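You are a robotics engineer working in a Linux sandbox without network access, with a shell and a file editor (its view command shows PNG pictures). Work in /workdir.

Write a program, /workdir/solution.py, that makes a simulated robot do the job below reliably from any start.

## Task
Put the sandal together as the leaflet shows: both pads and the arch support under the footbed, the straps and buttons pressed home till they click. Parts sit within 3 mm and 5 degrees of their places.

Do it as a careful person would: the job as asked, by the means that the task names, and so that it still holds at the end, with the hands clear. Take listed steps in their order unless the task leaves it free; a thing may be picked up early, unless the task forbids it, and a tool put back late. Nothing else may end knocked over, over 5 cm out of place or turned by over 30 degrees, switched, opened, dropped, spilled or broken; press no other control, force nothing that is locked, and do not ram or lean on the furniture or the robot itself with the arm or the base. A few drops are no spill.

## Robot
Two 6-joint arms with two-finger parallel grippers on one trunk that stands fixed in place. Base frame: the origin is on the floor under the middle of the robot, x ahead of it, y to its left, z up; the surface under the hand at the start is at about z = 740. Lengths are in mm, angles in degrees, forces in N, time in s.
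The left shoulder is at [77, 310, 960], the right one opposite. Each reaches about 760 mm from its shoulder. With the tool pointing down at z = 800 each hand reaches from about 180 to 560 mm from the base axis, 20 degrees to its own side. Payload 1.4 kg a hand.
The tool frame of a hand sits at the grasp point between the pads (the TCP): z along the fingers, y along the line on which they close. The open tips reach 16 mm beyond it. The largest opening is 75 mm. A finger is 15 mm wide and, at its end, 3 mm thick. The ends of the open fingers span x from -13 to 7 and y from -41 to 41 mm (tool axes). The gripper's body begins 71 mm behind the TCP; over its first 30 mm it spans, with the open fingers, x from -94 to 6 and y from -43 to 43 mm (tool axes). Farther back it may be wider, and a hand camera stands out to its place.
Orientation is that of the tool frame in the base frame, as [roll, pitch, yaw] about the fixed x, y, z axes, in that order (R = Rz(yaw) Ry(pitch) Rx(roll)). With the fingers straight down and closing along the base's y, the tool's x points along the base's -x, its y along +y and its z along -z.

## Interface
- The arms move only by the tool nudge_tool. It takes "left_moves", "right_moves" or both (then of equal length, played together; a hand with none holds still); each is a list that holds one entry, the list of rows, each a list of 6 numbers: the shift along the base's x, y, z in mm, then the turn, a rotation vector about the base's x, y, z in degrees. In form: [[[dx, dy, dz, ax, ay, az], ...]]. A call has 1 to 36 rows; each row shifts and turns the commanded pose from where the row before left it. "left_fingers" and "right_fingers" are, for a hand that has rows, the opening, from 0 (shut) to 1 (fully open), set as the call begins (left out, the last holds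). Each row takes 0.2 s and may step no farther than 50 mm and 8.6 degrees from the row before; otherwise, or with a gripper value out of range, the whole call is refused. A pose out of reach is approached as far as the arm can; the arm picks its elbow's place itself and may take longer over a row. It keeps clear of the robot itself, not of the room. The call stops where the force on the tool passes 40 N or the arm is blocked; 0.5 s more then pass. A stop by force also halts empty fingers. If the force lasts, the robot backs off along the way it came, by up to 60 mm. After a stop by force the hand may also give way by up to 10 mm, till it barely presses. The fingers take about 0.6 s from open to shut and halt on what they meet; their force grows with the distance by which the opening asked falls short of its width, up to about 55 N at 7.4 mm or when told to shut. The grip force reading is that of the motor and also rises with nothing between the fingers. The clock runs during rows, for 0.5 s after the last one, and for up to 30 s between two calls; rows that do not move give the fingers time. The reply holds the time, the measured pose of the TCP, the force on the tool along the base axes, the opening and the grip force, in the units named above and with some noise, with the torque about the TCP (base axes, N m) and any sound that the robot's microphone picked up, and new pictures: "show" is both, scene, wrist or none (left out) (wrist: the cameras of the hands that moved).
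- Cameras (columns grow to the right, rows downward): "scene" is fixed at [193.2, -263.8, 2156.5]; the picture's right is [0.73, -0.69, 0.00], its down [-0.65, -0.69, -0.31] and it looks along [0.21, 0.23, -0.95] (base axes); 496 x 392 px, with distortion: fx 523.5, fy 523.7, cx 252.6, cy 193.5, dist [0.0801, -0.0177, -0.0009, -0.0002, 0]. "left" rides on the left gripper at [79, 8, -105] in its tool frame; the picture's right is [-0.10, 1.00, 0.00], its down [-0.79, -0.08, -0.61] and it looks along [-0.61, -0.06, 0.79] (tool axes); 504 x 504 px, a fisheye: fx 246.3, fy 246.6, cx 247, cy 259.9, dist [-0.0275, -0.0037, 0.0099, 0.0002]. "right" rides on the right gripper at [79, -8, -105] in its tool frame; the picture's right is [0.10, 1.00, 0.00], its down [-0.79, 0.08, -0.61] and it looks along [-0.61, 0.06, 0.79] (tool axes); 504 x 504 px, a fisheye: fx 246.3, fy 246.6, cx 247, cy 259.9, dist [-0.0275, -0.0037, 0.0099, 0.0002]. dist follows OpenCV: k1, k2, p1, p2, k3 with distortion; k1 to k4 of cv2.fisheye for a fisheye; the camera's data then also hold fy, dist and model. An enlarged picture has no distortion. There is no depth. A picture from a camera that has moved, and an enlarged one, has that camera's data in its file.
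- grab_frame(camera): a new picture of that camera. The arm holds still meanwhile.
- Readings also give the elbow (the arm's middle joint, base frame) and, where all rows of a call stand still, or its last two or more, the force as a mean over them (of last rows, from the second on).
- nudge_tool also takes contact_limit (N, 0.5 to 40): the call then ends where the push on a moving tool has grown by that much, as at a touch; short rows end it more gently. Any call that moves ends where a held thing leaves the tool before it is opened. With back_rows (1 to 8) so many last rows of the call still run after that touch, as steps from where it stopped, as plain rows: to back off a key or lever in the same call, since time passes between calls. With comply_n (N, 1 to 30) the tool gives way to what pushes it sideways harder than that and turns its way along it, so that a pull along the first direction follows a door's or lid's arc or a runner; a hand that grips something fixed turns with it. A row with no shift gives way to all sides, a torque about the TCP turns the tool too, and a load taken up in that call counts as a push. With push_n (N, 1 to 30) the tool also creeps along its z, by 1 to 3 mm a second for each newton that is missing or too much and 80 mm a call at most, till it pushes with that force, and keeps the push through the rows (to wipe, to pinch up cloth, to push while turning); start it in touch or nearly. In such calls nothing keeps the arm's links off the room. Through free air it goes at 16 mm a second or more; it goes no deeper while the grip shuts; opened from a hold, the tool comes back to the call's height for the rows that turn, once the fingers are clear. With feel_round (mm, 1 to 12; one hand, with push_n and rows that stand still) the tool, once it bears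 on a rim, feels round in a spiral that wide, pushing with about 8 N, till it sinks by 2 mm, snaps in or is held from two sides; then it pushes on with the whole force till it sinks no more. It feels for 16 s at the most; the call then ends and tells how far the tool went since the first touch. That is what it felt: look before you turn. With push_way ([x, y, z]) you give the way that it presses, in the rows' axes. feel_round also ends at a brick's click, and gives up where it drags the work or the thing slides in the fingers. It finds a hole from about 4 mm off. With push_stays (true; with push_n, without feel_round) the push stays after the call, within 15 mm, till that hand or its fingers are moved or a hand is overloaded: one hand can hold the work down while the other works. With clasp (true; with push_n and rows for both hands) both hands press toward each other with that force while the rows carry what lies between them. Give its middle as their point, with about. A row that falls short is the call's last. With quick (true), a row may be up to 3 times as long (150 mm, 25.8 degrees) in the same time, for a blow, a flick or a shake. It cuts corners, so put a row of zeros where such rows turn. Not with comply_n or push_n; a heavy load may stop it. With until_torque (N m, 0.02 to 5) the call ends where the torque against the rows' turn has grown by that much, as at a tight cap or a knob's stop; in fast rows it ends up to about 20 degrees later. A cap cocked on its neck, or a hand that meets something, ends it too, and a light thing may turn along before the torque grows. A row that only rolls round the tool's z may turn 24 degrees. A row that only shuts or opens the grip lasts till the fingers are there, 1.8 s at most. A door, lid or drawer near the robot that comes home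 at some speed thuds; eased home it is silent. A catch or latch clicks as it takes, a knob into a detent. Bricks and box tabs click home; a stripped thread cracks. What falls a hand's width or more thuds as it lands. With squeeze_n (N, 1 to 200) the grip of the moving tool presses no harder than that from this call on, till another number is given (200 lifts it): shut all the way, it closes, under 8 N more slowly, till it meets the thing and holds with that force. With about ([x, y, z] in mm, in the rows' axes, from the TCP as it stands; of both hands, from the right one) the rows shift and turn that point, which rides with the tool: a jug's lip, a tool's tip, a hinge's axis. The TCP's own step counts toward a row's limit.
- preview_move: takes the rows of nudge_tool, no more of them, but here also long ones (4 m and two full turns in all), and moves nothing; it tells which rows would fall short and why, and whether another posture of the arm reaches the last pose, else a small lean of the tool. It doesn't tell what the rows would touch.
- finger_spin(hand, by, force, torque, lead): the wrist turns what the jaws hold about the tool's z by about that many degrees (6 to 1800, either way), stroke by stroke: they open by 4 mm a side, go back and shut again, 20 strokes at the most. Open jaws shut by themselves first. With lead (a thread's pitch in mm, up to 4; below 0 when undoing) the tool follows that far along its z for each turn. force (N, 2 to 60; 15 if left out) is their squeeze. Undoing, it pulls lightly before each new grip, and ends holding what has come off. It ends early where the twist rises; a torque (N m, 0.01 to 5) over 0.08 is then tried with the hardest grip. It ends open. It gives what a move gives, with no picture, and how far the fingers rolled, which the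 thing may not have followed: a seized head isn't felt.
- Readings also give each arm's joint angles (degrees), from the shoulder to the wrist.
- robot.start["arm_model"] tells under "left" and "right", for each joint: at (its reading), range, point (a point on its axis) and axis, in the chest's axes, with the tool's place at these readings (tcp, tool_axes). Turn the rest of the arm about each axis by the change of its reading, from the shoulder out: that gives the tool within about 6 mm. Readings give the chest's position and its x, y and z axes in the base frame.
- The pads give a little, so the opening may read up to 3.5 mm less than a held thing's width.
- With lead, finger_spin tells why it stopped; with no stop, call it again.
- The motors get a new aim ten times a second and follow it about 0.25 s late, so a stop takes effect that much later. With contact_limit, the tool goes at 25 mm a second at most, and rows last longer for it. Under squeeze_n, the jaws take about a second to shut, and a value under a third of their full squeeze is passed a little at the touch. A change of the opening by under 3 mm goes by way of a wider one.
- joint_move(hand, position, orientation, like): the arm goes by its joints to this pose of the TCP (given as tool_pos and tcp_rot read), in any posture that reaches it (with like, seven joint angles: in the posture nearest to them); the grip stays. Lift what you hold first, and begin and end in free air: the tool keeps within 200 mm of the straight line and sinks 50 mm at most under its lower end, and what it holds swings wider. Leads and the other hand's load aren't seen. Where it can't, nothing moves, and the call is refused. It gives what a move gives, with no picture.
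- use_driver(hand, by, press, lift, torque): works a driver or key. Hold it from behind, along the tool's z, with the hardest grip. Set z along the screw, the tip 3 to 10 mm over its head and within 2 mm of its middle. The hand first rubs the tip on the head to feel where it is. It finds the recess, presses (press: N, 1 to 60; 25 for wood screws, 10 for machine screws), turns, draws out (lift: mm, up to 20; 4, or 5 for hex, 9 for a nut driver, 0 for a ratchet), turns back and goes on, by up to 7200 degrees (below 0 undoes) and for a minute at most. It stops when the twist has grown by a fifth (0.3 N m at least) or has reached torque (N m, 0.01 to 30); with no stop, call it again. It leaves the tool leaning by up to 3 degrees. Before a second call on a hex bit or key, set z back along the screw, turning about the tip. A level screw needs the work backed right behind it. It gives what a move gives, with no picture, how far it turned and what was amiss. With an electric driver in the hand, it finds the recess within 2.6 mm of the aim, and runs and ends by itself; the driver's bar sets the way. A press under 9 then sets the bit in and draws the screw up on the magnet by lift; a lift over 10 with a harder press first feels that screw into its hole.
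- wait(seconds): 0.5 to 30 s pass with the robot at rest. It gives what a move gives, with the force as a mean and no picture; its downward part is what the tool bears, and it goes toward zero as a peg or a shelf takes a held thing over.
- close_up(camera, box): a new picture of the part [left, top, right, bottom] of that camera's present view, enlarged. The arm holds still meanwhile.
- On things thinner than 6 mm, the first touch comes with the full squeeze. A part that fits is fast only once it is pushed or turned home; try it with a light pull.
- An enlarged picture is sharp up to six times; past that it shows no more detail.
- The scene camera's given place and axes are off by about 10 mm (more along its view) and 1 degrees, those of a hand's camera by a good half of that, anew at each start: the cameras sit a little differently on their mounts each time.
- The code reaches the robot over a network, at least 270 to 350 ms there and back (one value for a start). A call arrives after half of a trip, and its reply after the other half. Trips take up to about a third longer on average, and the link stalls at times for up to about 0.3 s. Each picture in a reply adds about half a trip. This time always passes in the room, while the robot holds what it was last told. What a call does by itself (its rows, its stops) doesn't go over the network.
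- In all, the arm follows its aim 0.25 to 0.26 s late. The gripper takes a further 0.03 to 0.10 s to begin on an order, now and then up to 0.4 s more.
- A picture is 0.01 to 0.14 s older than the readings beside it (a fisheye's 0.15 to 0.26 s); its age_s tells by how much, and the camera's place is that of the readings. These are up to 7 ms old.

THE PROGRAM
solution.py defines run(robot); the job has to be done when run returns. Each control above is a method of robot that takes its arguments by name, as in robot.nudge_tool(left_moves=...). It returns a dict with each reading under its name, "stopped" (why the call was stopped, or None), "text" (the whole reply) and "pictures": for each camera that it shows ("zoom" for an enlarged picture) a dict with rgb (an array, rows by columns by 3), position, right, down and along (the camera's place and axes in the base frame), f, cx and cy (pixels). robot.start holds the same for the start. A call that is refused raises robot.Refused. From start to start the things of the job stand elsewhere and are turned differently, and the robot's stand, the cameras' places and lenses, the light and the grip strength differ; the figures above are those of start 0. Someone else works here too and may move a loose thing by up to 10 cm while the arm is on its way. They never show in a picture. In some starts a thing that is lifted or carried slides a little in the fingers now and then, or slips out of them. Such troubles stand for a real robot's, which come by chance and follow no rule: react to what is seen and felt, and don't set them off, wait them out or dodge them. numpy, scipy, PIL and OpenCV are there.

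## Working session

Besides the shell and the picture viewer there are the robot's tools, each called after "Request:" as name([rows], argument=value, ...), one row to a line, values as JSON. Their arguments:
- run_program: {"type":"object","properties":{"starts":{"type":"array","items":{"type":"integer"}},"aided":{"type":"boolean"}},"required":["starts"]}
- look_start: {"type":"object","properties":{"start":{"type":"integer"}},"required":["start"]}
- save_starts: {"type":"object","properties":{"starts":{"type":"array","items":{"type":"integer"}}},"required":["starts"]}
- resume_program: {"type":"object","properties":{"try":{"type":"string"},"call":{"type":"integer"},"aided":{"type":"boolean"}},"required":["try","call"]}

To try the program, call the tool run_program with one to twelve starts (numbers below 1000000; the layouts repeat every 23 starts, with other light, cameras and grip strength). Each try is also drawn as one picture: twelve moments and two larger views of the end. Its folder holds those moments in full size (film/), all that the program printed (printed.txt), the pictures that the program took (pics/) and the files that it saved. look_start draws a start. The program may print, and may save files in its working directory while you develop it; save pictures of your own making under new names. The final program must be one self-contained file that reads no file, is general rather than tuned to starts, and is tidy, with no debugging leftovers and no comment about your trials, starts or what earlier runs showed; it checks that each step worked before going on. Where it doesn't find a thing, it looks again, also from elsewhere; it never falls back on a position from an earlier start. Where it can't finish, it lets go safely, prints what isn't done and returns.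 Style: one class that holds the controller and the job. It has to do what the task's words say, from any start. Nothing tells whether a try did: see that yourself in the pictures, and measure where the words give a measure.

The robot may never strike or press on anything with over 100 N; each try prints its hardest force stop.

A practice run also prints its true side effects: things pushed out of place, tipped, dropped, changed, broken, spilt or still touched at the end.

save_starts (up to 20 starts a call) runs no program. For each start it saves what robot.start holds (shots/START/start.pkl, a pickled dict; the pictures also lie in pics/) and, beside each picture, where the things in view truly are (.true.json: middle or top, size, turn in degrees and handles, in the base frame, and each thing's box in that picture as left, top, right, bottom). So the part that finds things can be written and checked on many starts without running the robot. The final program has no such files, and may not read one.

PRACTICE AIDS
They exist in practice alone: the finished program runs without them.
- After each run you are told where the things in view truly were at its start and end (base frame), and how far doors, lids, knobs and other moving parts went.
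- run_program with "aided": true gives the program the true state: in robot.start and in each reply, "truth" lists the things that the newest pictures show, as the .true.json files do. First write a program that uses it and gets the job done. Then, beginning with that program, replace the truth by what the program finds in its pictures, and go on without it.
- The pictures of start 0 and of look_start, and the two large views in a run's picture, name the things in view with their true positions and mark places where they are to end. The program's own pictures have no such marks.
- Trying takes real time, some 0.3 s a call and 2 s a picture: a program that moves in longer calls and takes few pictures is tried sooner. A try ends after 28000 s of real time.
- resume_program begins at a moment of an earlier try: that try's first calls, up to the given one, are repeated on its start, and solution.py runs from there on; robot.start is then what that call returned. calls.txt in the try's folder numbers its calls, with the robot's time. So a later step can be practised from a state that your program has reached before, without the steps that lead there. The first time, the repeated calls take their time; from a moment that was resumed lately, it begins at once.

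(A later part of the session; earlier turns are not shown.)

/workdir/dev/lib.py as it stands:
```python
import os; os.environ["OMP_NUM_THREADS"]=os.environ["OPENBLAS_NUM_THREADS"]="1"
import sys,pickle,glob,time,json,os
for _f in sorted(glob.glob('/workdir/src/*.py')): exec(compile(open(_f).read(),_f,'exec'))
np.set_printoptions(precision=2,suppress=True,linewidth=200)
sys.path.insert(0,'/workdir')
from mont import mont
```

```bash
cd /workdir && sed -n 430,880p src/70_job.py
```

```text
        boards = np.logical_or(*(area(apply(board.pose, board.shape.V)) for board in self.boards))
        self.sockets = boards & (plan_view(views, "tan", [*MAP_CORNER, SOCKET_TOP], CELL, MAP_SIZE) > 0.4)


    def survey(self):
        """Finds all parts; the first time, it also finds what stands about them and calibrates the arms."""
        first = self.outsole.pose is None
        views = self.look_round(first)
        if first:
            self.find_boards(views)
            self.measure_grey(views)
            self.find_leaflet(views)
        self.find_parts(views)
        if first:
            self.find_sockets(views)
        self.note("survey", self.outsole, Record())

    def inspect(self, part):
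        views = []
        for _ in range(2):
            arm, q = self.vantage(part, views)
            self.travel(arm, q, FULL_OPENING)
            views.append(self.close_up(arm, apply(inv(self.tool(arm) @ arm.mount), apply(part.pose, part.middle) + ball(part.radius + 10))))
        return views

    def locate(self, part):
        """Measures where a loose part lies now, or the outsole with what is seated in it; gives the views."""
        views = self.inspect(part)
        near = distance_to(area(apply(part.pose, part.skin[:200]))) < 8
        found = fit_closely(self.whole(part), part.pose, views, np.ptp(self.heights(self.with_contents(part))[near]) < 1)
        self.note("locate", part, found)
        if found.share < 0.45:
            part.missed.append(apply(part.pose, part.middle))
            raise RuntimeError(f"the {part.name} is not where it was seen")
        self.put(part, self.settled(part, found.pose))
        return views

    def put(self, part, pose):
        """Notes a part's pose, and so those of all that is seated in it."""
        part.pose = pose
        for other in self.steps:
            if other.seated:
                other.pose = self.outsole.pose @ other.seat

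    def whole(self, part):
        """A part as it shows: the outsole with what is seated in it."""
        shown = [other for other in self.steps[3 * self.footbed.seated:] if other.seated and part is self.outsole]
        return Record(**{**vars(part), "shape": joined([part.shape] + [placed(other.seat, other.top) for other in shown])})

    def note(self, *things):
        pass

    # ------------------------------------------------------------ planning

    def efforts(self, part, poses, arm, grips, openings, room=None):
        """What it costs a hand to hold a part in each of the poses, by each grip, turned by each symmetry."""
        local = part.folds[None] @ grips[:, None]
        costs = np.full((len(poses), *local.shape[:2]), np.inf)
        lowest = (poses[:, 2, :] @ (local @ np.c_[HAND[::9], np.ones(len(HAND[::9]))].T)).min(-1)
        at = np.nonzero(np.moveaxis(lowest, -1, 0) > TABLE)
        tools, openings = poses[at[0]] @ local[at[1:]], np.minimum(openings[at[1]], FULL_OPENING)
        cost = np.zeros(len(tools))
        stages = tools, tools @ shift(-APPROACH * Z), raised(tools, APPROACH * 0.7)
        for stage in stages:
            ok = cost < np.inf
            cost[ok] += strain(self.joints_for(arm, stage[ok], exact=len(tools) < 20000)) / 2 if ok.any() else 0
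        for stage in stages[:2] if room is not None else ():
            ok = cost < np.inf
            cost[ok] += crowding(room, stage[ok], openings[ok])
        costs[at] = cost
        return costs

    def resting(self, part, spots, count, heights):
        """The poses at these spots in which a part lies level on the table or a board, with room round it."""
        poses = postures(part, count)
        outlines = apply(poses, part.skin[:150]) * [1, 1, 0]
        kernel = np.ones((11, 11))
        high, low = cv2.dilate(heights, kernel), cv2.erode(np.where(self.table_top(), heights, 0), kernel)
        under = cells(spots[:, None, None] + outlines)
        top = high[under].max(-1)
        spot, posture = np.nonzero((top - low[under].min(-1) < 1) & (top < BOARD_TOP + 1))
        return shift(spots[spot] * [1, 1, 0] + np.outer(top[spot, posture], Z)) @ poses[posture]

    def stopovers(self, part, reserved=None):
        """Poses for setting a part down: near each hand and between both, away from other things."""
        heights = self.heights(self.with_contents(part))
        if reserved is not None:
            heights[reserved] = 1000
        spots = np.argwhere(self.table_top()[::8, ::8]) * 8 * CELL + MAP_CORNER
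        poses = self.resting(part, np.c_[spots, np.zeros(len(spots))], 12, heights)
        middles = apply(poses, part.middle)[:, :2].round()
        spare = distance_to(heights > BOARD_TOP + 1)[cells(middles)] - part.radius
        reach = [np.abs(np.linalg.norm(middles - arm.base[:2, 3], axis=1) - 350) for arm in self.arms]
        taken = np.zeros(len(poses), bool)
        for cost in *reach, np.maximum(*reach):
            cost = cost + 1.5 * np.maximum(0, 70 - spare)
            for _ in range(3 if len(poses) else 0):
                distance = np.linalg.norm(middles - middles[cost.argmin()], axis=1)
                taken |= distance < 2
                cost = np.where(distance < 45, np.inf, cost)
        return poses[taken]

    def prospects(self, part, goals, costs, seating, reserved=None):
        """Where a held part may go, what the rest of its way costs from there, and so from each grip of each hand."""
        places = np.concatenate([goals, self.stopovers(part, reserved)])
        rooms = [self.room(arm, [part]) for arm in self.arms]
        efforts = np.stack([self.efforts(part, places, arm, part.grips, part.widths + LEEWAY, room).min(-1) for arm, room in zip(self.arms, rooms)], 1)
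        at_goals, at_stops = efforts[:len(goals)], efforts[len(goals):]
        onward = (at_goals + costs[:, None, None]).min(0, initial=np.inf) + seating
        for _ in range(3):
            rest = (at_stops + onward).min((1, 2)) + REGRIP
            onward = np.minimum(onward, (at_stops + rest[:, None, None]).min(0, initial=np.inf))
        ways = part.ways
        picks = np.array([self.efforts(part, part.pose[None], arm, ways.poses, ways.openings, room)[0] for arm, room in zip(self.arms, rooms)])
        return Record(places=places, rest=np.r_[costs, rest], goals=len(goals), picks=picks + (onward[:, ways.grip] + ways.costs)[..., None],
                      ease=(picks + ways.costs[:, None]).min())

    def best_pull(self, part):
        """The cheapest way to draw a sole within reach: its cost, the hand, the hook and the sole's shift."""
        best, heights = (np.inf, None, None, None), self.heights(self.with_contents(part))
        fixed, points = self.ground(), apply(part.pose, part.skin[:400])
        underside = points[part.skin[:400, 2] < 0.5, 2].max()
        for arm in self.arms:
            room, inward = self.room(arm, [part]), unit((arm.base - part.pose)[:3, 3] * [1, 1, 0])
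            hooks = part.hooks.poses[part.hooks.ways @ part.pose[:3, :3].T @ inward > 0.5]
            broadside = part.pose[:3, 1] * np.sign(part.pose[:3, 1] @ inward)
            for way in [apply(about(Z, a), unit(broadside * [1, 1, 0])) * d for a in (-20, 0, 20) for d in (45, 70, 100) if len(hooks)]:
                swept = cells(points + np.linspace(0, 1, 11)[:, None, None] * way)
                bumps = [(layer[swept] > np.maximum(layer[swept][0], underside) + 4).mean() for layer in (fixed, heights)]
                end = shift(way) @ part.pose
                costs = self.efforts(part, np.array([part.pose, end]), arm, hooks, np.zeros(len(hooks)), room).sum(0)[:, 0]
                picks = self.efforts(part, end[None], arm, part.ways.poses, part.ways.openings, room)[0, :, 0] + part.ways.costs
                cost = costs.min() + min(picks.min(), 40) + 1000 * bumps[0] + 300 * bumps[1] + norm(way) / 100
                best = min(best, (cost, arm, hooks[costs.argmin()], way), key=lambda option: option[0])
        return best

    def work_places(self):
        """Poses for the outsole, the present one first; what the steps cost at each, and how near each part lies."""
        spots = np.argwhere(self.table_top()[::12, ::12]) * 12 * CELL + MAP_CORNER
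        reach = np.array([np.linalg.norm(spots - arm.base[:2, 3], axis=1) for arm in self.arms])
        spots = spots[(reach.max(0) < 680) & (reach.min(0) < 520)]
        poses = np.concatenate([self.outsole.pose[None], self.resting(self.outsole, np.c_[spots, np.zeros(len(spots))], 24, self.ground())])
        outlines = cells(apply(poses, self.outsole.skin[:300]))
        costs, distances = np.zeros(len(poses)), []
        for part in self.to_do():
            distance = distance_to(area(apply(part.pose, part.skin[:200])))[outlines].min(-1)
            distance[0] = max(distance[0], 12)
            costs += np.where(distance < 12, 2 * REGRIP, 0.6 * REGRIP * np.clip(1 - distance / (40 + 40 * part.clicks), 0, 1))
            distances.append(distance)
        for part in self.to_do():
            usable = np.flatnonzero(part.seating < np.inf)[::2 if len(part.folds) < 3 else 3]
            few, grips = Record(folds=part.folds[::1 + len(part.folds) // 12]), (part.grips[usable], part.widths[usable])
            picks = np.array([self.efforts(few, part.pose[None], arm, *grips)[0].min(-1) for arm in self.arms])
            picks = np.minimum(picks - min(picks.min(), 100), REGRIP) + part.seating[usable]
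            for some in np.array_split(np.flatnonzero(costs < np.inf), 1 + len(poses) // 300):
                seats = raised(poses[some] @ part.seat, part.entry)
                seating = np.stack([self.efforts(few, seats, arm, *grips).min(-1) for arm in self.arms], 1) + picks
                costs[some] += np.minimum(seating.min((1, 2)), 100)
        return poses, costs, np.array(distances).T

    # ------------------------------------------------------------ handling

    def measure_grip(self, arm, views, others=()):
        """Corrects where the held part lies in the hand. It may have slid, or lie as in one of the other grips."""
        part = arm.held
        views = [make_view(view.cam, arm.mount, mask=view.mask) for view in views]
        shape = placed(inv(arm.grip), self.whole(part).shape)
        found = fit(shape, np.eye(4), views, (3, 2, 1.5, 1, 0.7), (1.5, 0.4, 1.5, 1.5, 3, 1.5))
        if found.share < 0.85:
            slides = moved(np.eye(4), np.vstack([np.zeros(6), np.kron([[1], [-1]], np.diag([8, 0, 8, 0, 12, 0])[::2])]))
            fits = [fit(shape, T, views, (8, 6, 4, 3, 2, 1.5, 1, 0.7), (6, 1, 6, 8, 15, 8), 140)
                    for T in (*slides, *(inv(grip) @ arm.grip for grip in others))]
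            found = best_of([found] + [other for other in fits if other.share > found.share + 0.1])
        self.note("grip", part, found)
        if found.share < 0.3:
            raise RuntimeError(f"the {part.name} does not lie in the hand as it should")
        arm.grip = inv(found.pose @ inv(arm.grip))

    def come_to(self, part, arm, tool, opening):
        """Brings the hand to the pose tool on a part; gives the part's pose as this hand saw it from near by."""
        way = (part.pose @ tool)[:3, 2]
        self.travel(arm, self.joints_for(arm, part.pose @ tool @ shift(-(APPROACH + 5) * Z)), opening)
        self.close_in(arm, part.pose @ tool @ shift(-APPROACH * Z), way)
        view = self.look_at(arm, apply(part.pose, part.middle + 1.4 * (part.skin[:200] - part.middle)))
        starts = [part.pose] + [shift(centring(part, part.pose, view)) @ part.pose] * int(part.radius < 30)
        found = best_of(fit(self.whole(part).shape, T, [view], (6, 4, 3, 2, 1.5, 1, 0.7), (6, 6, 3, 1.5, 1.5, 3)) for T in starts)
        self.note("pregrasp", part, found)
        if found.share < 0.45:
            raise RuntimeError(f"the {part.name} is not where it was seen")
        for _ in range(2):
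            self.close_in(arm, found.pose @ tool @ shift(-20 * Z), way)
        self.glide(arm, found.pose @ tool, 3.5)
        return found.pose

    def pull(self, part, arm, hook, way):
        """Draws a sole along the table with shut fingers."""
        self.come_to(part, arm, hook, 0)
        self.note("hooked", part, Record(way=way.round()))
        self.glide(arm, shift(way + 8 * unit(way)) @ self.tool(arm), 6)
        self.glide(arm, shift(-8 * unit(way)) @ self.tool(arm))
        self.glide(arm, raised(self.tool(arm), APPROACH))
        self.put(part, shift(way) @ part.pose)

    def pick(self, part, arm, k, fold):
        """Takes a part in way number k, turned by a symmetry, and lifts it. Another time, another grip comes first."""
        tool, opening, number = fold @ part.ways.poses[k], part.ways.openings[k], part.ways.grip[k]
        reached = inv(self.come_to(part, arm, tool, opening)) @ self.tool(arm)
        part.ways.costs += 1.5 * (part.ways.grip == number)
        self.set_fingers(arm, 0)
        self.note("closed", part, Record(off=gap(reached, tool).round(1), opening=opening))
        if not max(part.widths[number] - 6, 1.5) < self.width(arm) < opening - 2.5:
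            self.withdraw(arm, opening)
            raise RuntimeError(f"the fingers have missed the {part.name}")
        arm.held, arm.span = part, self.width(arm)
        plain = fold @ part.grips[number]
        arm.grip = plain @ shift(apply(inv(plain) @ reached, PAD_MIDDLE) * [1, 0, 1] - PAD_MIDDLE)
        self.glide(arm, raised(self.tool(arm), APPROACH))
        self.measure_grip(arm, [self.look_at(arm, apply(self.held_pose(arm), part.skin[:200]))],
                          [reached, moved(reached, gap(arm.grip, reached) / 2)])

    def held_pose(self, arm):
        return self.tool(arm) @ inv(arm.grip)

    def withdraw(self, arm, opening):
        arm.held = None
        self.set_fingers(arm, opening)
        self.glide(arm, self.tool(arm) @ shift(-APPROACH * Z), 7)

    def let_go(self, arm):
        self.withdraw(arm, self.width(arm) + LEEWAY)

    def set_down(self, arm, pose):
        part = arm.held
        self.travel(arm, self.joints_for(arm, raised(pose, 28) @ arm.grip))
        self.close_in(arm, raised(pose, 20) @ arm.grip)
        self.measure_grip(arm, [self.look_at(arm, apply(self.held_pose(arm), part.skin[:200]))])
        self.close_in(arm, raised(pose, 10) @ arm.grip)
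        self.press(arm, 6, 9)
        self.note("down", part, Record(pose=pose))
        self.put(part, self.settled(part, self.held_pose(arm)))
        self.let_go(arm)

    def aim(self, arm, work, reaches):
        """Looks at the held part and its seat together; gives the outsole's pose as this hand sees it."""
        part, views = arm.held, [self.picture(arm)]
        if part is not self.footbed:
            points = 1.3 * (part.skin[:200] - part.middle) + part.middle
            points = np.vstack([apply(self.held_pose(arm), points), apply(work @ part.seat, points)])
            views.append(self.close_up(arm, apply(inv(views[0].pose), points)))
        self.measure_grip(arm, views)
        for view in views:
            view.blockers = [apply(inv(view.pose) @ self.held_pose(arm), part.shape.V)[part.shape.triangles]]
        found = fit(self.whole(self.outsole).shape, work, views, reaches, (6, 6, 3, 1, 1, 3), 400)
        self.note("aim", part, found)
        if found.share < 0.35:
            raise RuntimeError("the outsole is not where it was seen")
        return found.pose

    def hover(self, arm, pose, tolerance):
        """Brings the held part to a pose, again and again till the joints happen to stop near enough."""
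        feet = arm.held.skin[arm.held.skin[:, 2] < 3][:60]
        for count in range(12):
            self.close_in(arm, pose @ arm.grip)
            off = apply(self.held_pose(arm), feet) - apply(pose, feet)
            if np.linalg.norm(off[:, :2], axis=1).max() < tolerance * (1 + count / 6) and abs(off[:, 2].mean()) < 2.5:
                return

    def click_home(self, arm, entered):
        """Presses a part that has entered its place harder and harder till it clicks; tells whether it has."""
        for force in 18, 25, 30:
            if entered and not self.clicked:
                self.press(arm, force, 6)
                self.note("pushed", arm.held, Record(pose=self.outsole.pose @ arm.held.seat))
        self.press(arm, 8, 4)
        return self.clicked

    def seat(self, arm, fold):
        """Puts the held part into its place on the outsole, and presses it home."""
        part, work = arm.held, self.outsole.pose

        def over(height):
            return raised(work @ part.seat @ fold, part.entry + height)

        self.travel(arm, self.joints_for(arm, over(26) @ arm.grip))
        self.close_in(arm, over(18) @ arm.grip)
        if part is not self.footbed:
            work = self.aim(arm, work, (8, 6, 4, 3, 2, 1.5, 1, 0.7))
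        for _ in range(4):
            self.close_in(arm, over(6) @ arm.grip)
            work = self.aim(arm, work, (6, 4, 3, 2, 1.5, 1, 0.7))
            self.hover(arm, over(4), part.tolerance)
            self.note("ready", part, Record(pose=over(-part.entry)))
            self.clicked = False
            self.press(arm, 8, 7)
            self.note("touch", part, Record(pose=over(-part.entry)))
            entered = (inv(over(0)) @ self.held_pose(arm))[2, 3] < -0.67 * part.entry
            home = self.click_home(arm, entered) if part.clicks else entered
            if home:
                part.seated = True
                self.put(self.outsole, shift([*work[:2, 3], self.outsole.pose[2, 3]]) @ about(Z, heading(work[:3, 0])))
                self.let_go(arm)
                return self.check(part, work, [self.look_at(arm, apply(work @ part.seat, part.middle + 1.5 * (part.skin[:200] - part.middle)))])
            self.glide(arm, raised(self.tool(arm), (over(14) @ arm.grip - self.tool(arm))[2, 3]), 5)
            arm.samples = 0
        raise RuntimeError(f"the {part.name} does not go into its place")

    def misfit(self, part, work, views):
        """How far a seated part shows from its place, at the most."""
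        part.seated = False
        for view in views:
            view.blockers = [apply(inv(view.pose) @ work @ part.seat, part.top.V)[part.top.triangles]]
        rest = self.whole(self.outsole).shape
        work = fit(rest, work, views, (4, 3, 2, 1.5, 1, 0.7), (3, 3, 3, 1, 1, 2), 400, 2)
        for view, drift in zip(views, work.drift):
            view.blockers = [apply(inv(view.pose) @ shift(drift) @ work.pose, rest.V)[rest.triangles]] * part.clicks
        part.seated = True
        found = fit(part.top, work.pose @ part.seat, views, (4, 3, 2, 1.5, 1, 0.7), (3, 3, 2, 3, 3, 3), 240, 0.01, work.drift)
        off = np.linalg.norm(apply(found.pose, part.top.V) - apply(work.pose @ part.seat, part.top.V), axis=1).max()
        self.note("check", part, Record(off=off, step=gap(found.pose, work.pose @ part.seat).round(1), share=found.share, work=work.share))
        return off if found.share > 0.35 else np.inf

    def check(self, part, work, views):
        """Makes sure that a part sits in its place; where the views leave a doubt, it looks from elsewhere."""
        limit = 6 if part.clicks else 3
        if self.misfit(part, work, views) > limit and self.misfit(part, work, self.inspect(part)) > limit:
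            part.seated = False
            raise RuntimeError(f"the {part.name} does not sit in its place")

    def carry(self, arm, plan, seating):
        """Chooses among the places of a plan for the held part; gives that place's number and a symmetry."""
        part = arm.held
        efforts = self.efforts(part, plan.places, arm, arm.grip[None], np.array([arm.span + LEEWAY]), self.room(arm))[:, 0] + plan.rest[:, None]
        efforts[:plan.goals] += seating
        place, fold = np.unravel_index(efforts.argmin(), efforts.shape)
        self.note("place", part, Record(place=place, goals=plan.goals, cost=efforts.min()))
        return place, part.folds[fold]

    def bring(self, part, goals=None, costs=None, reserved=None):
        """Takes a part to one of the goals, or else into its seat. Where the grip has to change, it is set down on the way."""
        seating = part.seating if goals is None else np.zeros(len(part.grips))
        to_seat = goals is None
        if to_seat:
            goals, costs = raised(self.outsole.pose @ part.seat, part.entry)[None], np.zeros(1)
        for _ in range(5):
            self.locate(part)
            plan = self.prospects(part, goals, costs, seating, reserved)
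            hand, k, fold = np.unravel_index(plan.picks.argmin(), plan.picks.shape)
            self.note("plan", part, Record(hand=hand, k=k, cost=plan.picks.min(), ease=plan.ease, skew=part.ways.costs[k]))
            if part.hooks and (plan.ease > PULL or plan.picks.min() == np.inf):
                cost, *pull = self.best_pull(part)
                self.note("pull", part, Record(cost=cost))
                if cost < plan.ease + PULL:
                    self.pull(part, *pull)
                    continue
            if plan.picks.min() == np.inf:
                raise RuntimeError(f"no hand reaches the {part.name}")
            arm = self.arms[hand]
            self.pick(part, arm, k, part.folds[fold])
            place, fold = self.carry(arm, plan, seating[part.ways.grip[k]])
            if place < plan.goals and to_seat:
                return self.seat(arm, fold)
            self.set_down(arm, plan.places[place] @ fold)
            if place < plan.goals:
                return None
        raise RuntimeError(f"the {part.name} does not get any nearer to its place")

    def to_do(self):
        return [part for part in self.steps if not part.seated]

    def place_outsole(self):
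        """Brings the outsole to where the hands can work on it, clearing that place first.

        It stays where it is while a loose part lies on it, and a sandal half done is less readily moved.
        """
        for _ in range(6):
            poses, costs, distances = self.work_places()
            best = costs.argmin()
            self.note("work", self.outsole, Record(pose=poses[best], cost=costs[best], stay=costs[0]))
            outline = area(apply(self.outsole.pose, self.outsole.skin))
            laden = any(outline[cells(apply(part.pose, part.middle))] for part in self.to_do())
            if laden or costs[0] < costs[best] + REGRIP * (1 + 2 * self.footbed.seated):
                return
            if distances[best].min() < 12:
                reserved = distance_to(area(apply(poses[best], self.outsole.skin))) < 60
                part = self.to_do()[distances[best].argmin()]
                goals = self.stopovers(part, reserved)
                self.bring(part, goals, np.zeros(len(goals)), reserved)
            else:
                free = np.argsort(np.where(distances.min(1) < 12, np.inf, costs))[:60]
                self.bring(self.outsole, poses[free], costs[free])
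                return

    def review(self):
        """Measures where the outsole lies, and makes sure that the topmost of its parts are still in place."""
        views = self.locate(self.outsole)
        for part in self.steps:
            if part.seated and not any(other.seated and part.name in other.covers for other in self.steps):
                self.check(part, self.outsole.pose, views)

    def put_aside(self, arm):
        """Sets the held part down well away from the outsole, in case that has been moved."""
        part = arm.held
        places = self.stopovers(part, distance_to(area(apply(self.outsole.pose, self.outsole.skin))) < 60)
        place, fold = self.carry(arm, Record(places=places, rest=np.zeros(len(places)), goals=0), 0)
        self.set_down(arm, places[place] @ fold)

    def free_hands(self):
        """Takes the hands out of whatever they were doing, setting down what they hold."""
        for arm in self.arms:
            if not arm.parked and self.outsole.pose is not None:
                self.start_afresh(arm)
                self.drive(arm, self.joint_path(arm, [self.lifted(arm, arm.goal, 20, 0)]))
            if arm.held:
                self.put_aside(arm)

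    def assemble(self):
        self.survey()
        if self.to_do():
            self.place_outsole()
        self.review()
        for part in self.to_do():
            self.bring(part)
        self.review()

    def attempt(self, *actions):
        """Does the actions in turn; tells whether they went without a setback."""
        try:
            for action in actions:
                action()
        except self.setbacks as setback:
            print(f"Setback: {setback}.")
            return False
        return True

    def retire(self):
        self.free_hands()
        for arm in self.arms:
            self.park(arm)

    def run(self):
        done = any(self.attempt(self.free_hands, self.assemble) for _ in range(ATTEMPTS))
        any(self.attempt(self.retire) for _ in range(3))
        if done:
            print("The sandal is put together.")
        else:
            print("Not done:", ", ".join(part.name for part in self.to_do()) or "the last look at the sandal")


def run(robot):
    SandalJob(robot).run()
```

```bash
cd /workdir && cat dev/hook.py dev/n.sh dev/ed.py && ls dev runs | head -150 && df -h /workdir | tail -1
```

```text
# dev harness: logs views and states
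exec(open('/workdir/dev/lib.py').read())
import copy,traceback
def snap(j):
    return dict(arms=[dict(errors=a.errors,mount=a.mount,grey=a.grey,grip=a.grip,held=a.held and a.held.name,parked=a.parked,lag=a.lag,sag=a.sag,goal=a.goal,samples=a.samples,span=a.span) for a in j.arms],
      parts=[{k:v for k,v in vars(p).items() if k in('pose','seated')} for p in j.parts+j.boards+[j.leaflet]],sockets=j.sockets,
      readings={k:v for k,v in j.readings.items() if k not in('pictures','truth')})
def restore(j,s):
    for a,d in zip(j.arms,s['arms']): vars(a).update(d); a.held=next((p for p in j.parts if p.name==d['held']),None)
    for p,d in zip(j.parts+j.boards+[j.leaflet],s['parts']): vars(p).update(d)
    j.sockets=s['sockets']; j.readings=s['readings']
class Spy:
    def __init__(s,robot,job): s.robot=robot; s.job=job; s.start=robot.start; s.Refused=robot.Refused; s.n=0
    def __getattr__(s,name):
        def call(**k):
            r=getattr(s.robot,name)(**k); s.n+=1
            s.job.log.append(dict(kind='call',name=name,call=s.n,args=k,by=[f.name for f in traceback.extract_stack()[-6:-1]],reply={a:b for a,b in r.items() if a!='pictures'}))
            if r.get('stopped') or r.get('heard'): say('     #%d'%s.n,r.get('stopped') or '',r.get('heard') or '')
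            return r
        return call
def say(*a): print(*a,file=open('notes.txt','a'))
def fmt(v,n=1): return '['+' '.join('%.*f'%(n,x) for x in v)+']'
class Dev(SandalJob):
    def __init__(s,robot): s.log=[]; s.tag=''; s.npic=0; super().__init__(Spy(robot,s))
    def view(s,arm,cam):
        v=super().view(arm,cam); c={k:x for k,x in cam.items() if k!='rgb'}
        s.log.append(dict(kind='view',hand=arm.hand,cam=c,n=s.npic,call=s.robot.n,state=snap(s),by=[f.name for f in traceback.extract_stack()[-6:-1]],tag=s.tag)); s.npic+=1; return v
    def note(s,kind,part,f=None):
        f=f or Record(); s.log.append(dict(kind=kind,state=snap(s),part=part.name,found={k:v for k,v in vars(f).items()},call=s.robot.n)); o=''
        arm=next((a for a in s.arms if a.held),None) or next((a for a in s.arms if not a.parked),s.arms[0])
        if kind in('locate','pregrasp'): o='d'+fmt(gap(f.pose@shift(part.middle),part.pose@shift(part.middle)))+' tilt %.0f'%angle(f.pose[:3,2],Z)
        elif kind=='grip': o=fmt(gap(f.pose,np.eye(4)))
        elif kind=='aim': o=fmt(gap(f.pose@part.seat,s.outsole.pose@part.seat))
        elif kind=='closed': o='w %.1f'%s.width(arm)
        elif kind=='work': o=fmt(f.pose[:3,3],0)
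        elif 'pose' in vars(f) and arm.held: o=fmt(gap(s.tool(arm)@inv(arm.grip),f.pose))+' F'+fmt(s.readings[arm.hand+'_force'],0)
        say('#%d %s %s %s'%(s.robot.n,part.name[:4] if 'button' not in part.name else 'b'+part.name[14:17],kind,o),*('%s=%.2f'%(k,v) if isinstance(v,float) else '%s=%s'%(k,v) for k,v in vars(f).items() if k not in('pose','information','drift','hits')))
    def dump(s): pickle.dump((s.robot.start,s.log),open('log.pkl','wb'))
def load(run):
    d=glob.glob(f'/workdir/runs/{run}')[0]; st,log=pickle.load(open(d+'/log.pkl','rb')); j=SandalJob(Record(start=st,Refused=KeyError))
    files=[f for f in sorted(glob.glob(d+'/pics/*.png'),key=lambda f:int(os.path.basename(f).split('_')[0])) if not os.path.basename(f).startswith('000_')]
    for e in log:
        if e['kind']=='view': e['file']=files[e['n']-sum(x['kind']=='view' for x in log)]
    return j,log
def getview(j,e,state=None):
    restore(j,state or e['state']); j.readings=e['state']['readings']
    return j.view(j.arms[HANDS.index(e['hand'])],dict(e['cam'],rgb=cv2.imread(e['file'])[:,:,::-1].copy()))
def bgr(v,g=1.3): return np.clip(v.cam['rgb'][:,:,::-1]*float(g),0,255).astype('uint8').copy()
def dots(a,v,P,col=(0,255,0),r=14):
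    for u in project(v.cam,apply(inv(v.pose),P)):
        if np.abs(u).max()<2000: cv2.circle(a,(int(u[0]*16+.5),int(u[1]*16+.5)),r,col,-1,cv2.LINE_AA,4)
    return a
def outline(a,v,shape,T,col=(255,0,255),n=150,r=16):
    P=contour(shape,inv(v.pose)@T,v,n).P
    return dots(a,v,apply(T,P),col,r) if len(P) else a
def truth(s):
    out=[]
    for s2 in (s%23,s%23+23):
      for f in glob.glob(f'/workdir/shots/{s2}/pics/*.true.json'):
        for t in json.load(open(f))['things']:
            if not any(u['name']==t['name'] and norm(np.subtract(u['centre'],t['centre']))<15 for u in out): out.append(t)
    return out
def gauge(j,tr):
    A=[];B=[]
    for b in j.boards:
        t=min([t for t in tr if 'board' in t['name']],key=lambda t:norm(t['centre']-b.pose[:3,3])); A.append(t['centre'][:2]+[749]); B.append(b.pose[:3,3])
    A=np.array(A);B=np.array(B); W=shift(B.mean(0))@about(Z,heading(B[1]-B[0])-heading(A[1]-A[0]))@shift(-A.mean(0))
    for t in tr: t['c']=apply(W,t['centre']); t['y']=t['yaw']+heading(W[:3,0])
    return W
def match(part,tr):
    return min([t for t in tr if part.name.split()[0] in t['name'] and 'board' not in t['name']],key=lambda t:norm(t['c']-apply(part.pose,part.middle)))
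#!/bin/bash
# n.sh RUN LO HI [pattern]
awk -v lo=$2 -v hi=$3 '{n=substr($1,2)+0; if(n>=lo&&n<=hi) print}' /workdir/runs/*$1/notes.txt | grep -E "${4:-.}" | grep -v -E "${5:- find }" | sed 's/share=/s/; s/ -0\.0/ 0/g; s/ 0\.0/ 0/g' | cut -c1-125
class Ed:
    def __init__(s,p): s.p='/workdir/'+p; s.s=open(s.p).read()
    def sub(s,a,b):
        assert s.s.count(a)>=1,a
        s.s=s.s.replace(a,b); return s
    def cut(s,a,b,new):
        i=s.s.index(a); k=s.s.index(b,i+1) if b else len(s.s); s.s=s.s[:i]+new+s.s[k:]; return s
    def save(s): open(s.p,'w').write(s.s)
dev:
__pycache__
base.py
chart.py
ed.py
ex.py
fing.pkl
hook.py
lib.py
m_fing.py
m_kin.py
m_kin2.py
m_kin3.py
m_kin4.py
m_kin5.py
m_out.py
m_strap.py
n.sh
outlines.txt
params.pkl
shapes.py
sol_main.py
src_old1
sv.py
t1.py
t_aim.py
t_bh.py
t_bs.py
t_cal.py
t_chk.py
t_col.py
t_feas.py
t_find.py
t_fit.py
t_fr.py
t_fr2.py
t_fr3.py
t_fr4.py
t_insp.py
t_lay.py
t_like.py
t_loc.py
t_map.py
t_pk.py
t_pre.py
t_prep.py
t_pull.py
t_rs.py
t_sur.py
t_work.py
t_x.py

runs:
002_start1
004_start0
005_start0
006_start10
006_start6
006_start7
007_start29
007_start30
007_start33
008_start26
008_start29
008_start3
008_start41
008_start52
008_start6
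009_start6
010_start6
011_start100
011_start101
011_start102
011_start103
011_start104
011_start105
011_start106
011_start107
011_start108
011_start109
011_start110
011_start111
012_start115
012_start116
013_start112
013_start113
013_start114
013_start117
013_start118
013_start119
013_start120
013_start121
013_start122
013_start125
013_start129
013_start133
014_start140
014_start141
014_start142
014_start144
014_start145
014_start159
014_start160
015_start141
015_start151
016_start141
017_start141
018_start141
018_start151
019_start151
020_start162
020_start163
020_start164
020_start165
020_start166
020_start168
021_start164
021_start166
021_start169
021_start174
021_start176
021_start180
022_start161
022_start170
022_start171
022_start173
022_start179
022_start181
022_start185
022_start188
023_start173
/dev/vda        252G  4.1G   78G   6% /
```

```bash
cd /workdir && for f in lib t_bh t_chk t_aim t_loc t_fit t_pre t_pull t_rs t_feas; do echo "## $f"; cat dev/$f.py; done; ls runs/022_start171 | head -20
```

```text
## lib
import os; os.environ["OMP_NUM_THREADS"]=os.environ["OPENBLAS_NUM_THREADS"]="1"
import sys,pickle,glob,time,json,os
for _f in sorted(glob.glob('/workdir/src/*.py')): exec(compile(open(_f).read(),_f,'exec'))
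np.set_printoptions(precision=2,suppress=True,linewidth=200)
sys.path.insert(0,'/workdir')
from mont import mont
## t_bh
exec(open('/workdir/dev/t_loc.py').read().split("if __name__")[0])
cases=[];held=[]
for run in '021_start164','021_start166','021_start174':
    for j,e,part,(view,) in locs(run,'button',kinds=('pregrasp',)):
        cases.append((raised(levelled(part,part.pose),4.5),view,part))
    j,log=load(run)
    for i,e in enumerate(log):
        if e['kind']=='grip' and e['part'].startswith('button') and len([1 for h in held if h[0]==run])<9:
            vs=[x for x in log[:i] if x['kind']=='view'][-1:]
            v=getview(j,vs[0],e['state']); arm=v.arm
            held.append((run,e['call'],make_view(v.cam,arm.mount,mask=v.mask),inv(arm.grip),j.tool(arm),e['found']))
for lv in [(8,0)],[(8.5,0.15),(8,0)],[(9,0.5),(8,0)],[(9.3,0.8),(8,0)]:
    shape=solid(YELLOWISH, prism(circle(10), [(12, 9), (11.5, 5.5), (10.4, 2.3), (9.4, 0.9)]+lv+[(0, 0)], crease=4))
    fs=[best_of(fit(shape,T,[v],(6,4,3,2,1.5,1,.7),(6,6,3,1.5,1.5,3)) for T in (P,shift(centring(p,P,v))@P)) for P,v,p in cases]
    print(lv,'share',fmt([f.share for f in fs],2),'tilt',fmt([angle(f.pose[:3,2],Z) for f in fs]))
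    fs=[fit(placed(G,shape),np.eye(4),[v],(3,2,1.5,1,.7),(1.5,.4,1.5,1.5,3,1.5)) for _,_,v,G,_,_ in held]
    print('   held',fmt([f.share for f in fs],2)); print('   tilt',fmt([angle((T@f.pose@G)[:3,2],Z) for f,(_,_,v,G,T,_) in zip(fs,held)],1))
print([(h[0][-3:],h[1]) for h in held])
## t_chk
exec(open('/workdir/dev/hook.py').read())
def checks(run,name='',lo=0,hi=9999):
    j,log=load(run)
    for i,e in enumerate(log):
        if e['kind']=='check' and e['part'].startswith(name) and lo<=e['call']<=hi:
            vs=[x for x in log[:i] if x['kind']=='view']; one='seat' in vs[-1]['by'] and 'inspect' not in vs[-1]['by']
            views=[getview(j,x,e['state']) for x in vs[-1 if one else -2:]]
            aim=[x for x in log[:i] if x['kind']=='aim'][-1]
            part=next(p for p in j.parts if p.name==e['part'])
            tr=next(x for x in log if x['kind']=='call' and x['call']==e['call'])['reply'].get('truth') or []
            yield j,e,part,views,aim['found']['pose'] if 'seat' in vs[-1]['by'] or 'check' in vs[-1]['by'] and 'review' not in vs[-1]['by'] else j.outsole.pose,tr
if __name__=='__main__':
    ims=[]; _fit=fit; R=[]
    def fit(*a,**k): R.append(_fit(*a,**k)); return R[-1]
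    for spec in sys.argv[1:]:
        run,name,lo,hi=spec.split(':')
        for j,e,part,views,work,tr in checks(run,name,int(lo),int(hi)):
            off=j.misfit(part,work,views); w,f=R[-2:]
            for v,d in zip(views,w.drift):
                a=bgr(v,1.8); outline(a,v,part.top,shift(d)@f.pose,(255,255,0),n=80,r=20); v.blockers=[]; outline(a,v,j.whole(j.outsole).shape,shift(d)@w.pose,n=200,r=20); cv2.putText(a,'%s #%d %.1f %.2f %.2f'%(run[-3:],e['call'],off,f.share,w.share),(5,25),0,.8,(0,255,0),2); ims.append(a)
    mont(ims[:12],'/workdir/pics/a.png',3,480)
## t_aim
exec(open('/workdir/dev/hook.py').read())
def aims(run,name,lo=0,hi=9999):
    j,log=load(run)
    for i,e in enumerate(log):
        if e['kind']=='aim' and e['part'].startswith(name) and lo<=e['call']<=hi:
            vs=[x for x in log[:i] if x['kind']=='view'][-2:]
            if name=='foot': vs=vs[1:]
            views=[getview(j,x,e['state']) for x in vs]
            arm=views[0].arm; part=arm.held
            for v in views: v.blockers=[apply(inv(v.pose)@j.held_pose(arm),part.shape.V)[part.shape.triangles]]
            yield j,e,arm,part,views
if __name__=='__main__':
    ims=[]
    for j,e,arm,part,views in aims(sys.argv[1],sys.argv[2],int(sys.argv[3]),int(sys.argv[4])):
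        v=views[-1]; a=bgr(v,2.2); raw=a.copy(); outline(a,v,j.whole(j.outsole).shape,e['found']['pose'],n=200,r=14); v.blockers=[]; outline(a,v,part.shape,j.held_pose(arm),(255,255,0),100,14); ims+=[raw,a]
    mont(ims[:4],'/workdir/pics/a.png',2,600)
## t_loc
exec(open('/workdir/dev/hook.py').read())
def locs(run,name='',lo=0,hi=9999,kinds=('locate',)):
    j,log=load(run)
    for i,e in enumerate(log):
        if e['kind'] in kinds and e['part'].startswith(name) and lo<=e['call']<=hi:
            vs=[x for x in log[:i] if x['kind']=='view'][-2 if e['kind']=='locate' else -1:]
            views=[getview(j,x,e['state']) for x in vs]
            yield j,e,next(p for p in j.parts if p.name==e['part']),views
if __name__=='__main__':
    ims=[]
    for spec in sys.argv[1:]:
        run,name,lo,hi=spec.split(':')
        for j,e,part,views in locs(run,name,int(lo),int(hi),('locate','pregrasp')):
            for v,d in zip(views,e['found']['drift']):
                a=bgr(v,1.0); outline(a,v,j.whole(part).shape,shift(d)@e['found']['pose'],n=80,r=30); cv2.putText(a,'%s #%d %s %.2f'%(run[-3:],e['call'],e['kind'],e['found']['share']),(5,25),0,.8,(0,255,0),2); ims.append(a)
    mont(ims,'/workdir/pics/a.png',min(len(ims),3 if len(ims)<10 else 4),380)
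## t_fit
exec(open('/workdir/dev/t_loc.py').read().split("if __name__")[0])
name=sys.argv[1]; ims=[]
for d in sorted(sum((glob.glob('/workdir/runs/'+r) for r in sys.argv[2:]),[])):
    run=os.path.basename(d)
    if not os.path.exists(d+'/log.pkl'): continue
    _,log=load(run)
    for j,e,part,views in locs(run,name):
        tr=next(x for x in log if x['kind']=='call' and x['call']==e['call'])['reply'].get('truth') or []
        tr=[t for t in tr if name[:4] in t['name'] and norm(np.subtract(t['centre'],apply(part.pose,part.middle)))<40]
        near = distance_to(area(apply(part.pose, part.skin[:200]))) < 8; flat=np.ptp(j.heights([part])[near]) < 1
        f=fit_closely(j.whole(part),part.pose,views,flat)
        print(run,e['call'],'flat',flat,'old %.2f tilt %.0f | new %.2f tilt %.0f z %.0f'%(e['found']['share'],angle(e['found']['pose'][:3,2],Z),f.share,angle(f.pose[:3,2],Z),apply(f.pose,part.middle)[2]),'true',[(t['tilt'],t['centre'][2]) for t in tr])
        if f.share<0.8:
          for v,dr in zip(views,f.drift):
            a=bgr(v,1.0); outline(a,v,j.whole(part).shape,shift(dr)@f.pose,n=100,r=26); cv2.putText(a,'%s #%d %.2f'%(run[-3:],e['call'],f.share),(5,25),0,.8,(0,255,0),2); ims.append(a)
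if ims: mont(ims[:12],'/workdir/pics/%s.png'%name[:4],4,380)
## t_pre
exec(open('/workdir/dev/t_loc.py').read().split("if __name__")[0])
name=sys.argv[1]; ims=[]
for d in sorted(sum((glob.glob('/workdir/runs/'+r) for r in sys.argv[3:]),[])):
    run=os.path.basename(d)
    for j,e,part,(view,) in locs(run,name,kinds=('pregrasp',)):
        P=raised(levelled(part,part.pose),float(sys.argv[2]))
        starts = [P] + [shift(centring(part, P, view)) @ P] * int(part.radius < 30)
        f = best_of(fit(j.whole(part).shape, T, [view], (6, 4, 3, 2, 1.5, 1, 0.7), (6, 6, 3, 1.5, 1.5, 3)) for T in starts)
        print(run,e['call'],'old %.2f'%e['found']['share'],fmt(gap(e['found']['pose'],part.pose)),'new %.2f'%f.share,fmt(gap(f.pose,part.pose)))
        a=bgr(view,1.2); outline(a,view,j.whole(part).shape,f.pose,n=80,r=26); cv2.putText(a,'%s #%d %.2f'%(run[-3:],e['call'],f.share),(5,25),0,.8,(0,255,0),2); ims.append(a)
mont(ims[:12],'/workdir/pics/a.png',4,380)
## t_pull
exec(open('/workdir/dev/hook.py').read())
ims=[]
for run in sys.argv[1:]:
    j,log=load(run)
    for i,e in enumerate(log):
        if e['kind']=='hooked':
            restore(j,e['state']); arm=next(a for a in j.arms if not a.parked); pre=[x for x in log[:i] if x['kind']=='pregrasp'][-1]; P=pre['found']['pose']; part=next(p for p in j.parts if p.name==e['part'])
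            tr=lambda it:next(([t['centre'],t['yaw']] for x in it if x['kind']=='call' for t in (x['reply'].get('truth') or []) if part.name in t['name'] and 'board' not in t['name']),None)
            print(run,e['call'],'way',e['found']['way'],'before',tr(log[:i][::-1]),'after',tr([x for x in log[i:] if x['call']>e['call']+3]))
            for x in [x for x in log if x['kind']=='call' and e['call']<=x['call']<=e['call']+3]:
                j.readings=x['reply']; T=inv(P)@j.tool(arm); print('   tip',fmt(apply(T,(0,0,16))),'z',fmt(T[:3,2],2),'y',fmt(T[:3,1],2),'F',x['reply'][arm.hand+'_force'])
            v=getview(j,[x for x in log[:i] if x['kind']=='view'][-1]); a=bgr(v,1.8); ims.append(outline(a,v,part.shape,P,n=200))
mont(ims[:6],'/workdir/pics/a.png',3,500)
## t_rs
exec(open('/workdir/dev/hook.py').read())
def rounds(run):
    j,log=load(run); vs=[e for e in log if e['kind']=='view' and 'look_round' in e['by'] and e['cam'].get('model')=='fisheye']
    sur=[e for e in log if e['kind']=='survey'][0]
    for k in range(0,len(vs)-15,16):
        st=sur['state'] if k==0 else vs[k]['state']
        views=[getview(j,e,st) for e in vs[k:k+16]]
        yield j,views
if __name__=='__main__':
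  j,views=next(rounds('020_start166')); part=j.steps[5]; tr=truth(166); W=gauge(j,tr); t=[t for t in tr if 'middle' in t['name']][0]
  explain(views,j.leaflet)
  T=shift(t['c']*[1,1,0]+[0,0,749])@about(Z,t['y']); ims=[]
  print(t['c'],[a.grey for a in j.arms])
  for v in nearest(views,T[:3,3],6):
    u=project(v.cam,apply(inv(v.pose),t['c']))[0]; a=bgr(v,1); l=cv2.cvtColor(np.uint8(likeness(v,'white')*255*(0.3+0.7*v.unexplained)),cv2.COLOR_GRAY2BGR)
    for im in a,l: ims.append(cv2.getRectSubPix(im,(160,160),tuple(map(float,u))))
  mont(ims,'/workdir/pics/a.png',4,320)
  middles = np.array([board.pose[:2, 3] for board in j.boards]); poses = raised(postures(part, 48), 4)
  for sc,G in guesses(views, part.colour, part.skin[:90], poses, middles.min(0) - 280, middles.max(0) + 280, 10, heights=j.leaflet_heights()):
    f=fit(part.shape, G, nearest(views, G[:3, 3], 7), (10, 7, 5, 3, 2), (8, 10), 60, 1); print('%.2f %.2f'%(sc,f.share),f.hits.round(),f.pose[:3,3].round(),round(angle(f.pose[:3,2],Z)))
## t_feas
exec(open('/workdir/dev/hook.py').read())
j=SandalJob(Record(start=pickle.load(open('/workdir/shots/0/start.pkl','rb')),Refused=KeyError))
def layouts():
  for f in sorted(glob.glob('/workdir/runs/*/resurvey.pkl'),key=lambda f:int(f.split('start')[1].split('/')[0])%23):
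    s=int(f.split('start')[1].split('/')[0]); restore(j,pickle.load(open(f,'rb'))); tr=truth(s); gauge(j,tr)
    for p in j.parts:
        if p.radius<40 and match(p,tr)['tilt']<1: c=apply(p.pose,p.middle); p.pose=shift(c)@swing(p.pose[:3,2],Z)@shift(-p.pose[:3,3])@p.pose@shift(-p.middle)
        p.pose=j.settled(p,p.pose)
    yield s%23
if __name__=='__main__':
  ims=[]
  for s in layouts():
    for p in j.parts:
        if min(j.efforts(p,p.pose[None],a,room=j.room(a,[p])).min() for a in j.arms)<9: continue
        c=apply(p.pose,p.middle); a=min(j.arms,key=lambda a:norm((a.base[:3,3]-c)[:2])); r=(c-a.base[:3,3])*[1,1,0]
        print(s,p.name[:7],c.round(),'r%d'%norm(r),'x-axis off radial %d'%min(angle(p.pose[:3,0],r),angle(-p.pose[:3,0],r)),'tilt%d'%angle(p.pose[:3,2],Z),'noroom %.1f'%j.efforts(p,p.pose[None],a).min())
        H=j.heights(); im=cv2.applyColorMap(np.uint8(np.clip(np.sqrt(np.maximum(H-740,0))*25,0,255)),cv2.COLORMAP_TURBO); i,k=cells(c)
        cv2.circle(im,(int(k),int(i)),3,(255,255,255),-1); cv2.line(im,(int(k),int(i)),tuple(int(x) for x in cells(c-unit(r)*150)[::-1]),(255,255,255))
        im=cv2.getRectSubPix(im,(200,200),(float(k),float(i)))[::-1,::-1].copy(); cv2.putText(im,f'{s} {p.name[:5]}',(3,14),0,.5,(255,255,255)); ims.append(im)
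  mont(ims,'/workdir/pics/a.png',5,300)
calls.txt
film
film.png
log.pkl
notes.txt
pics
printed.txt
solution.py
```

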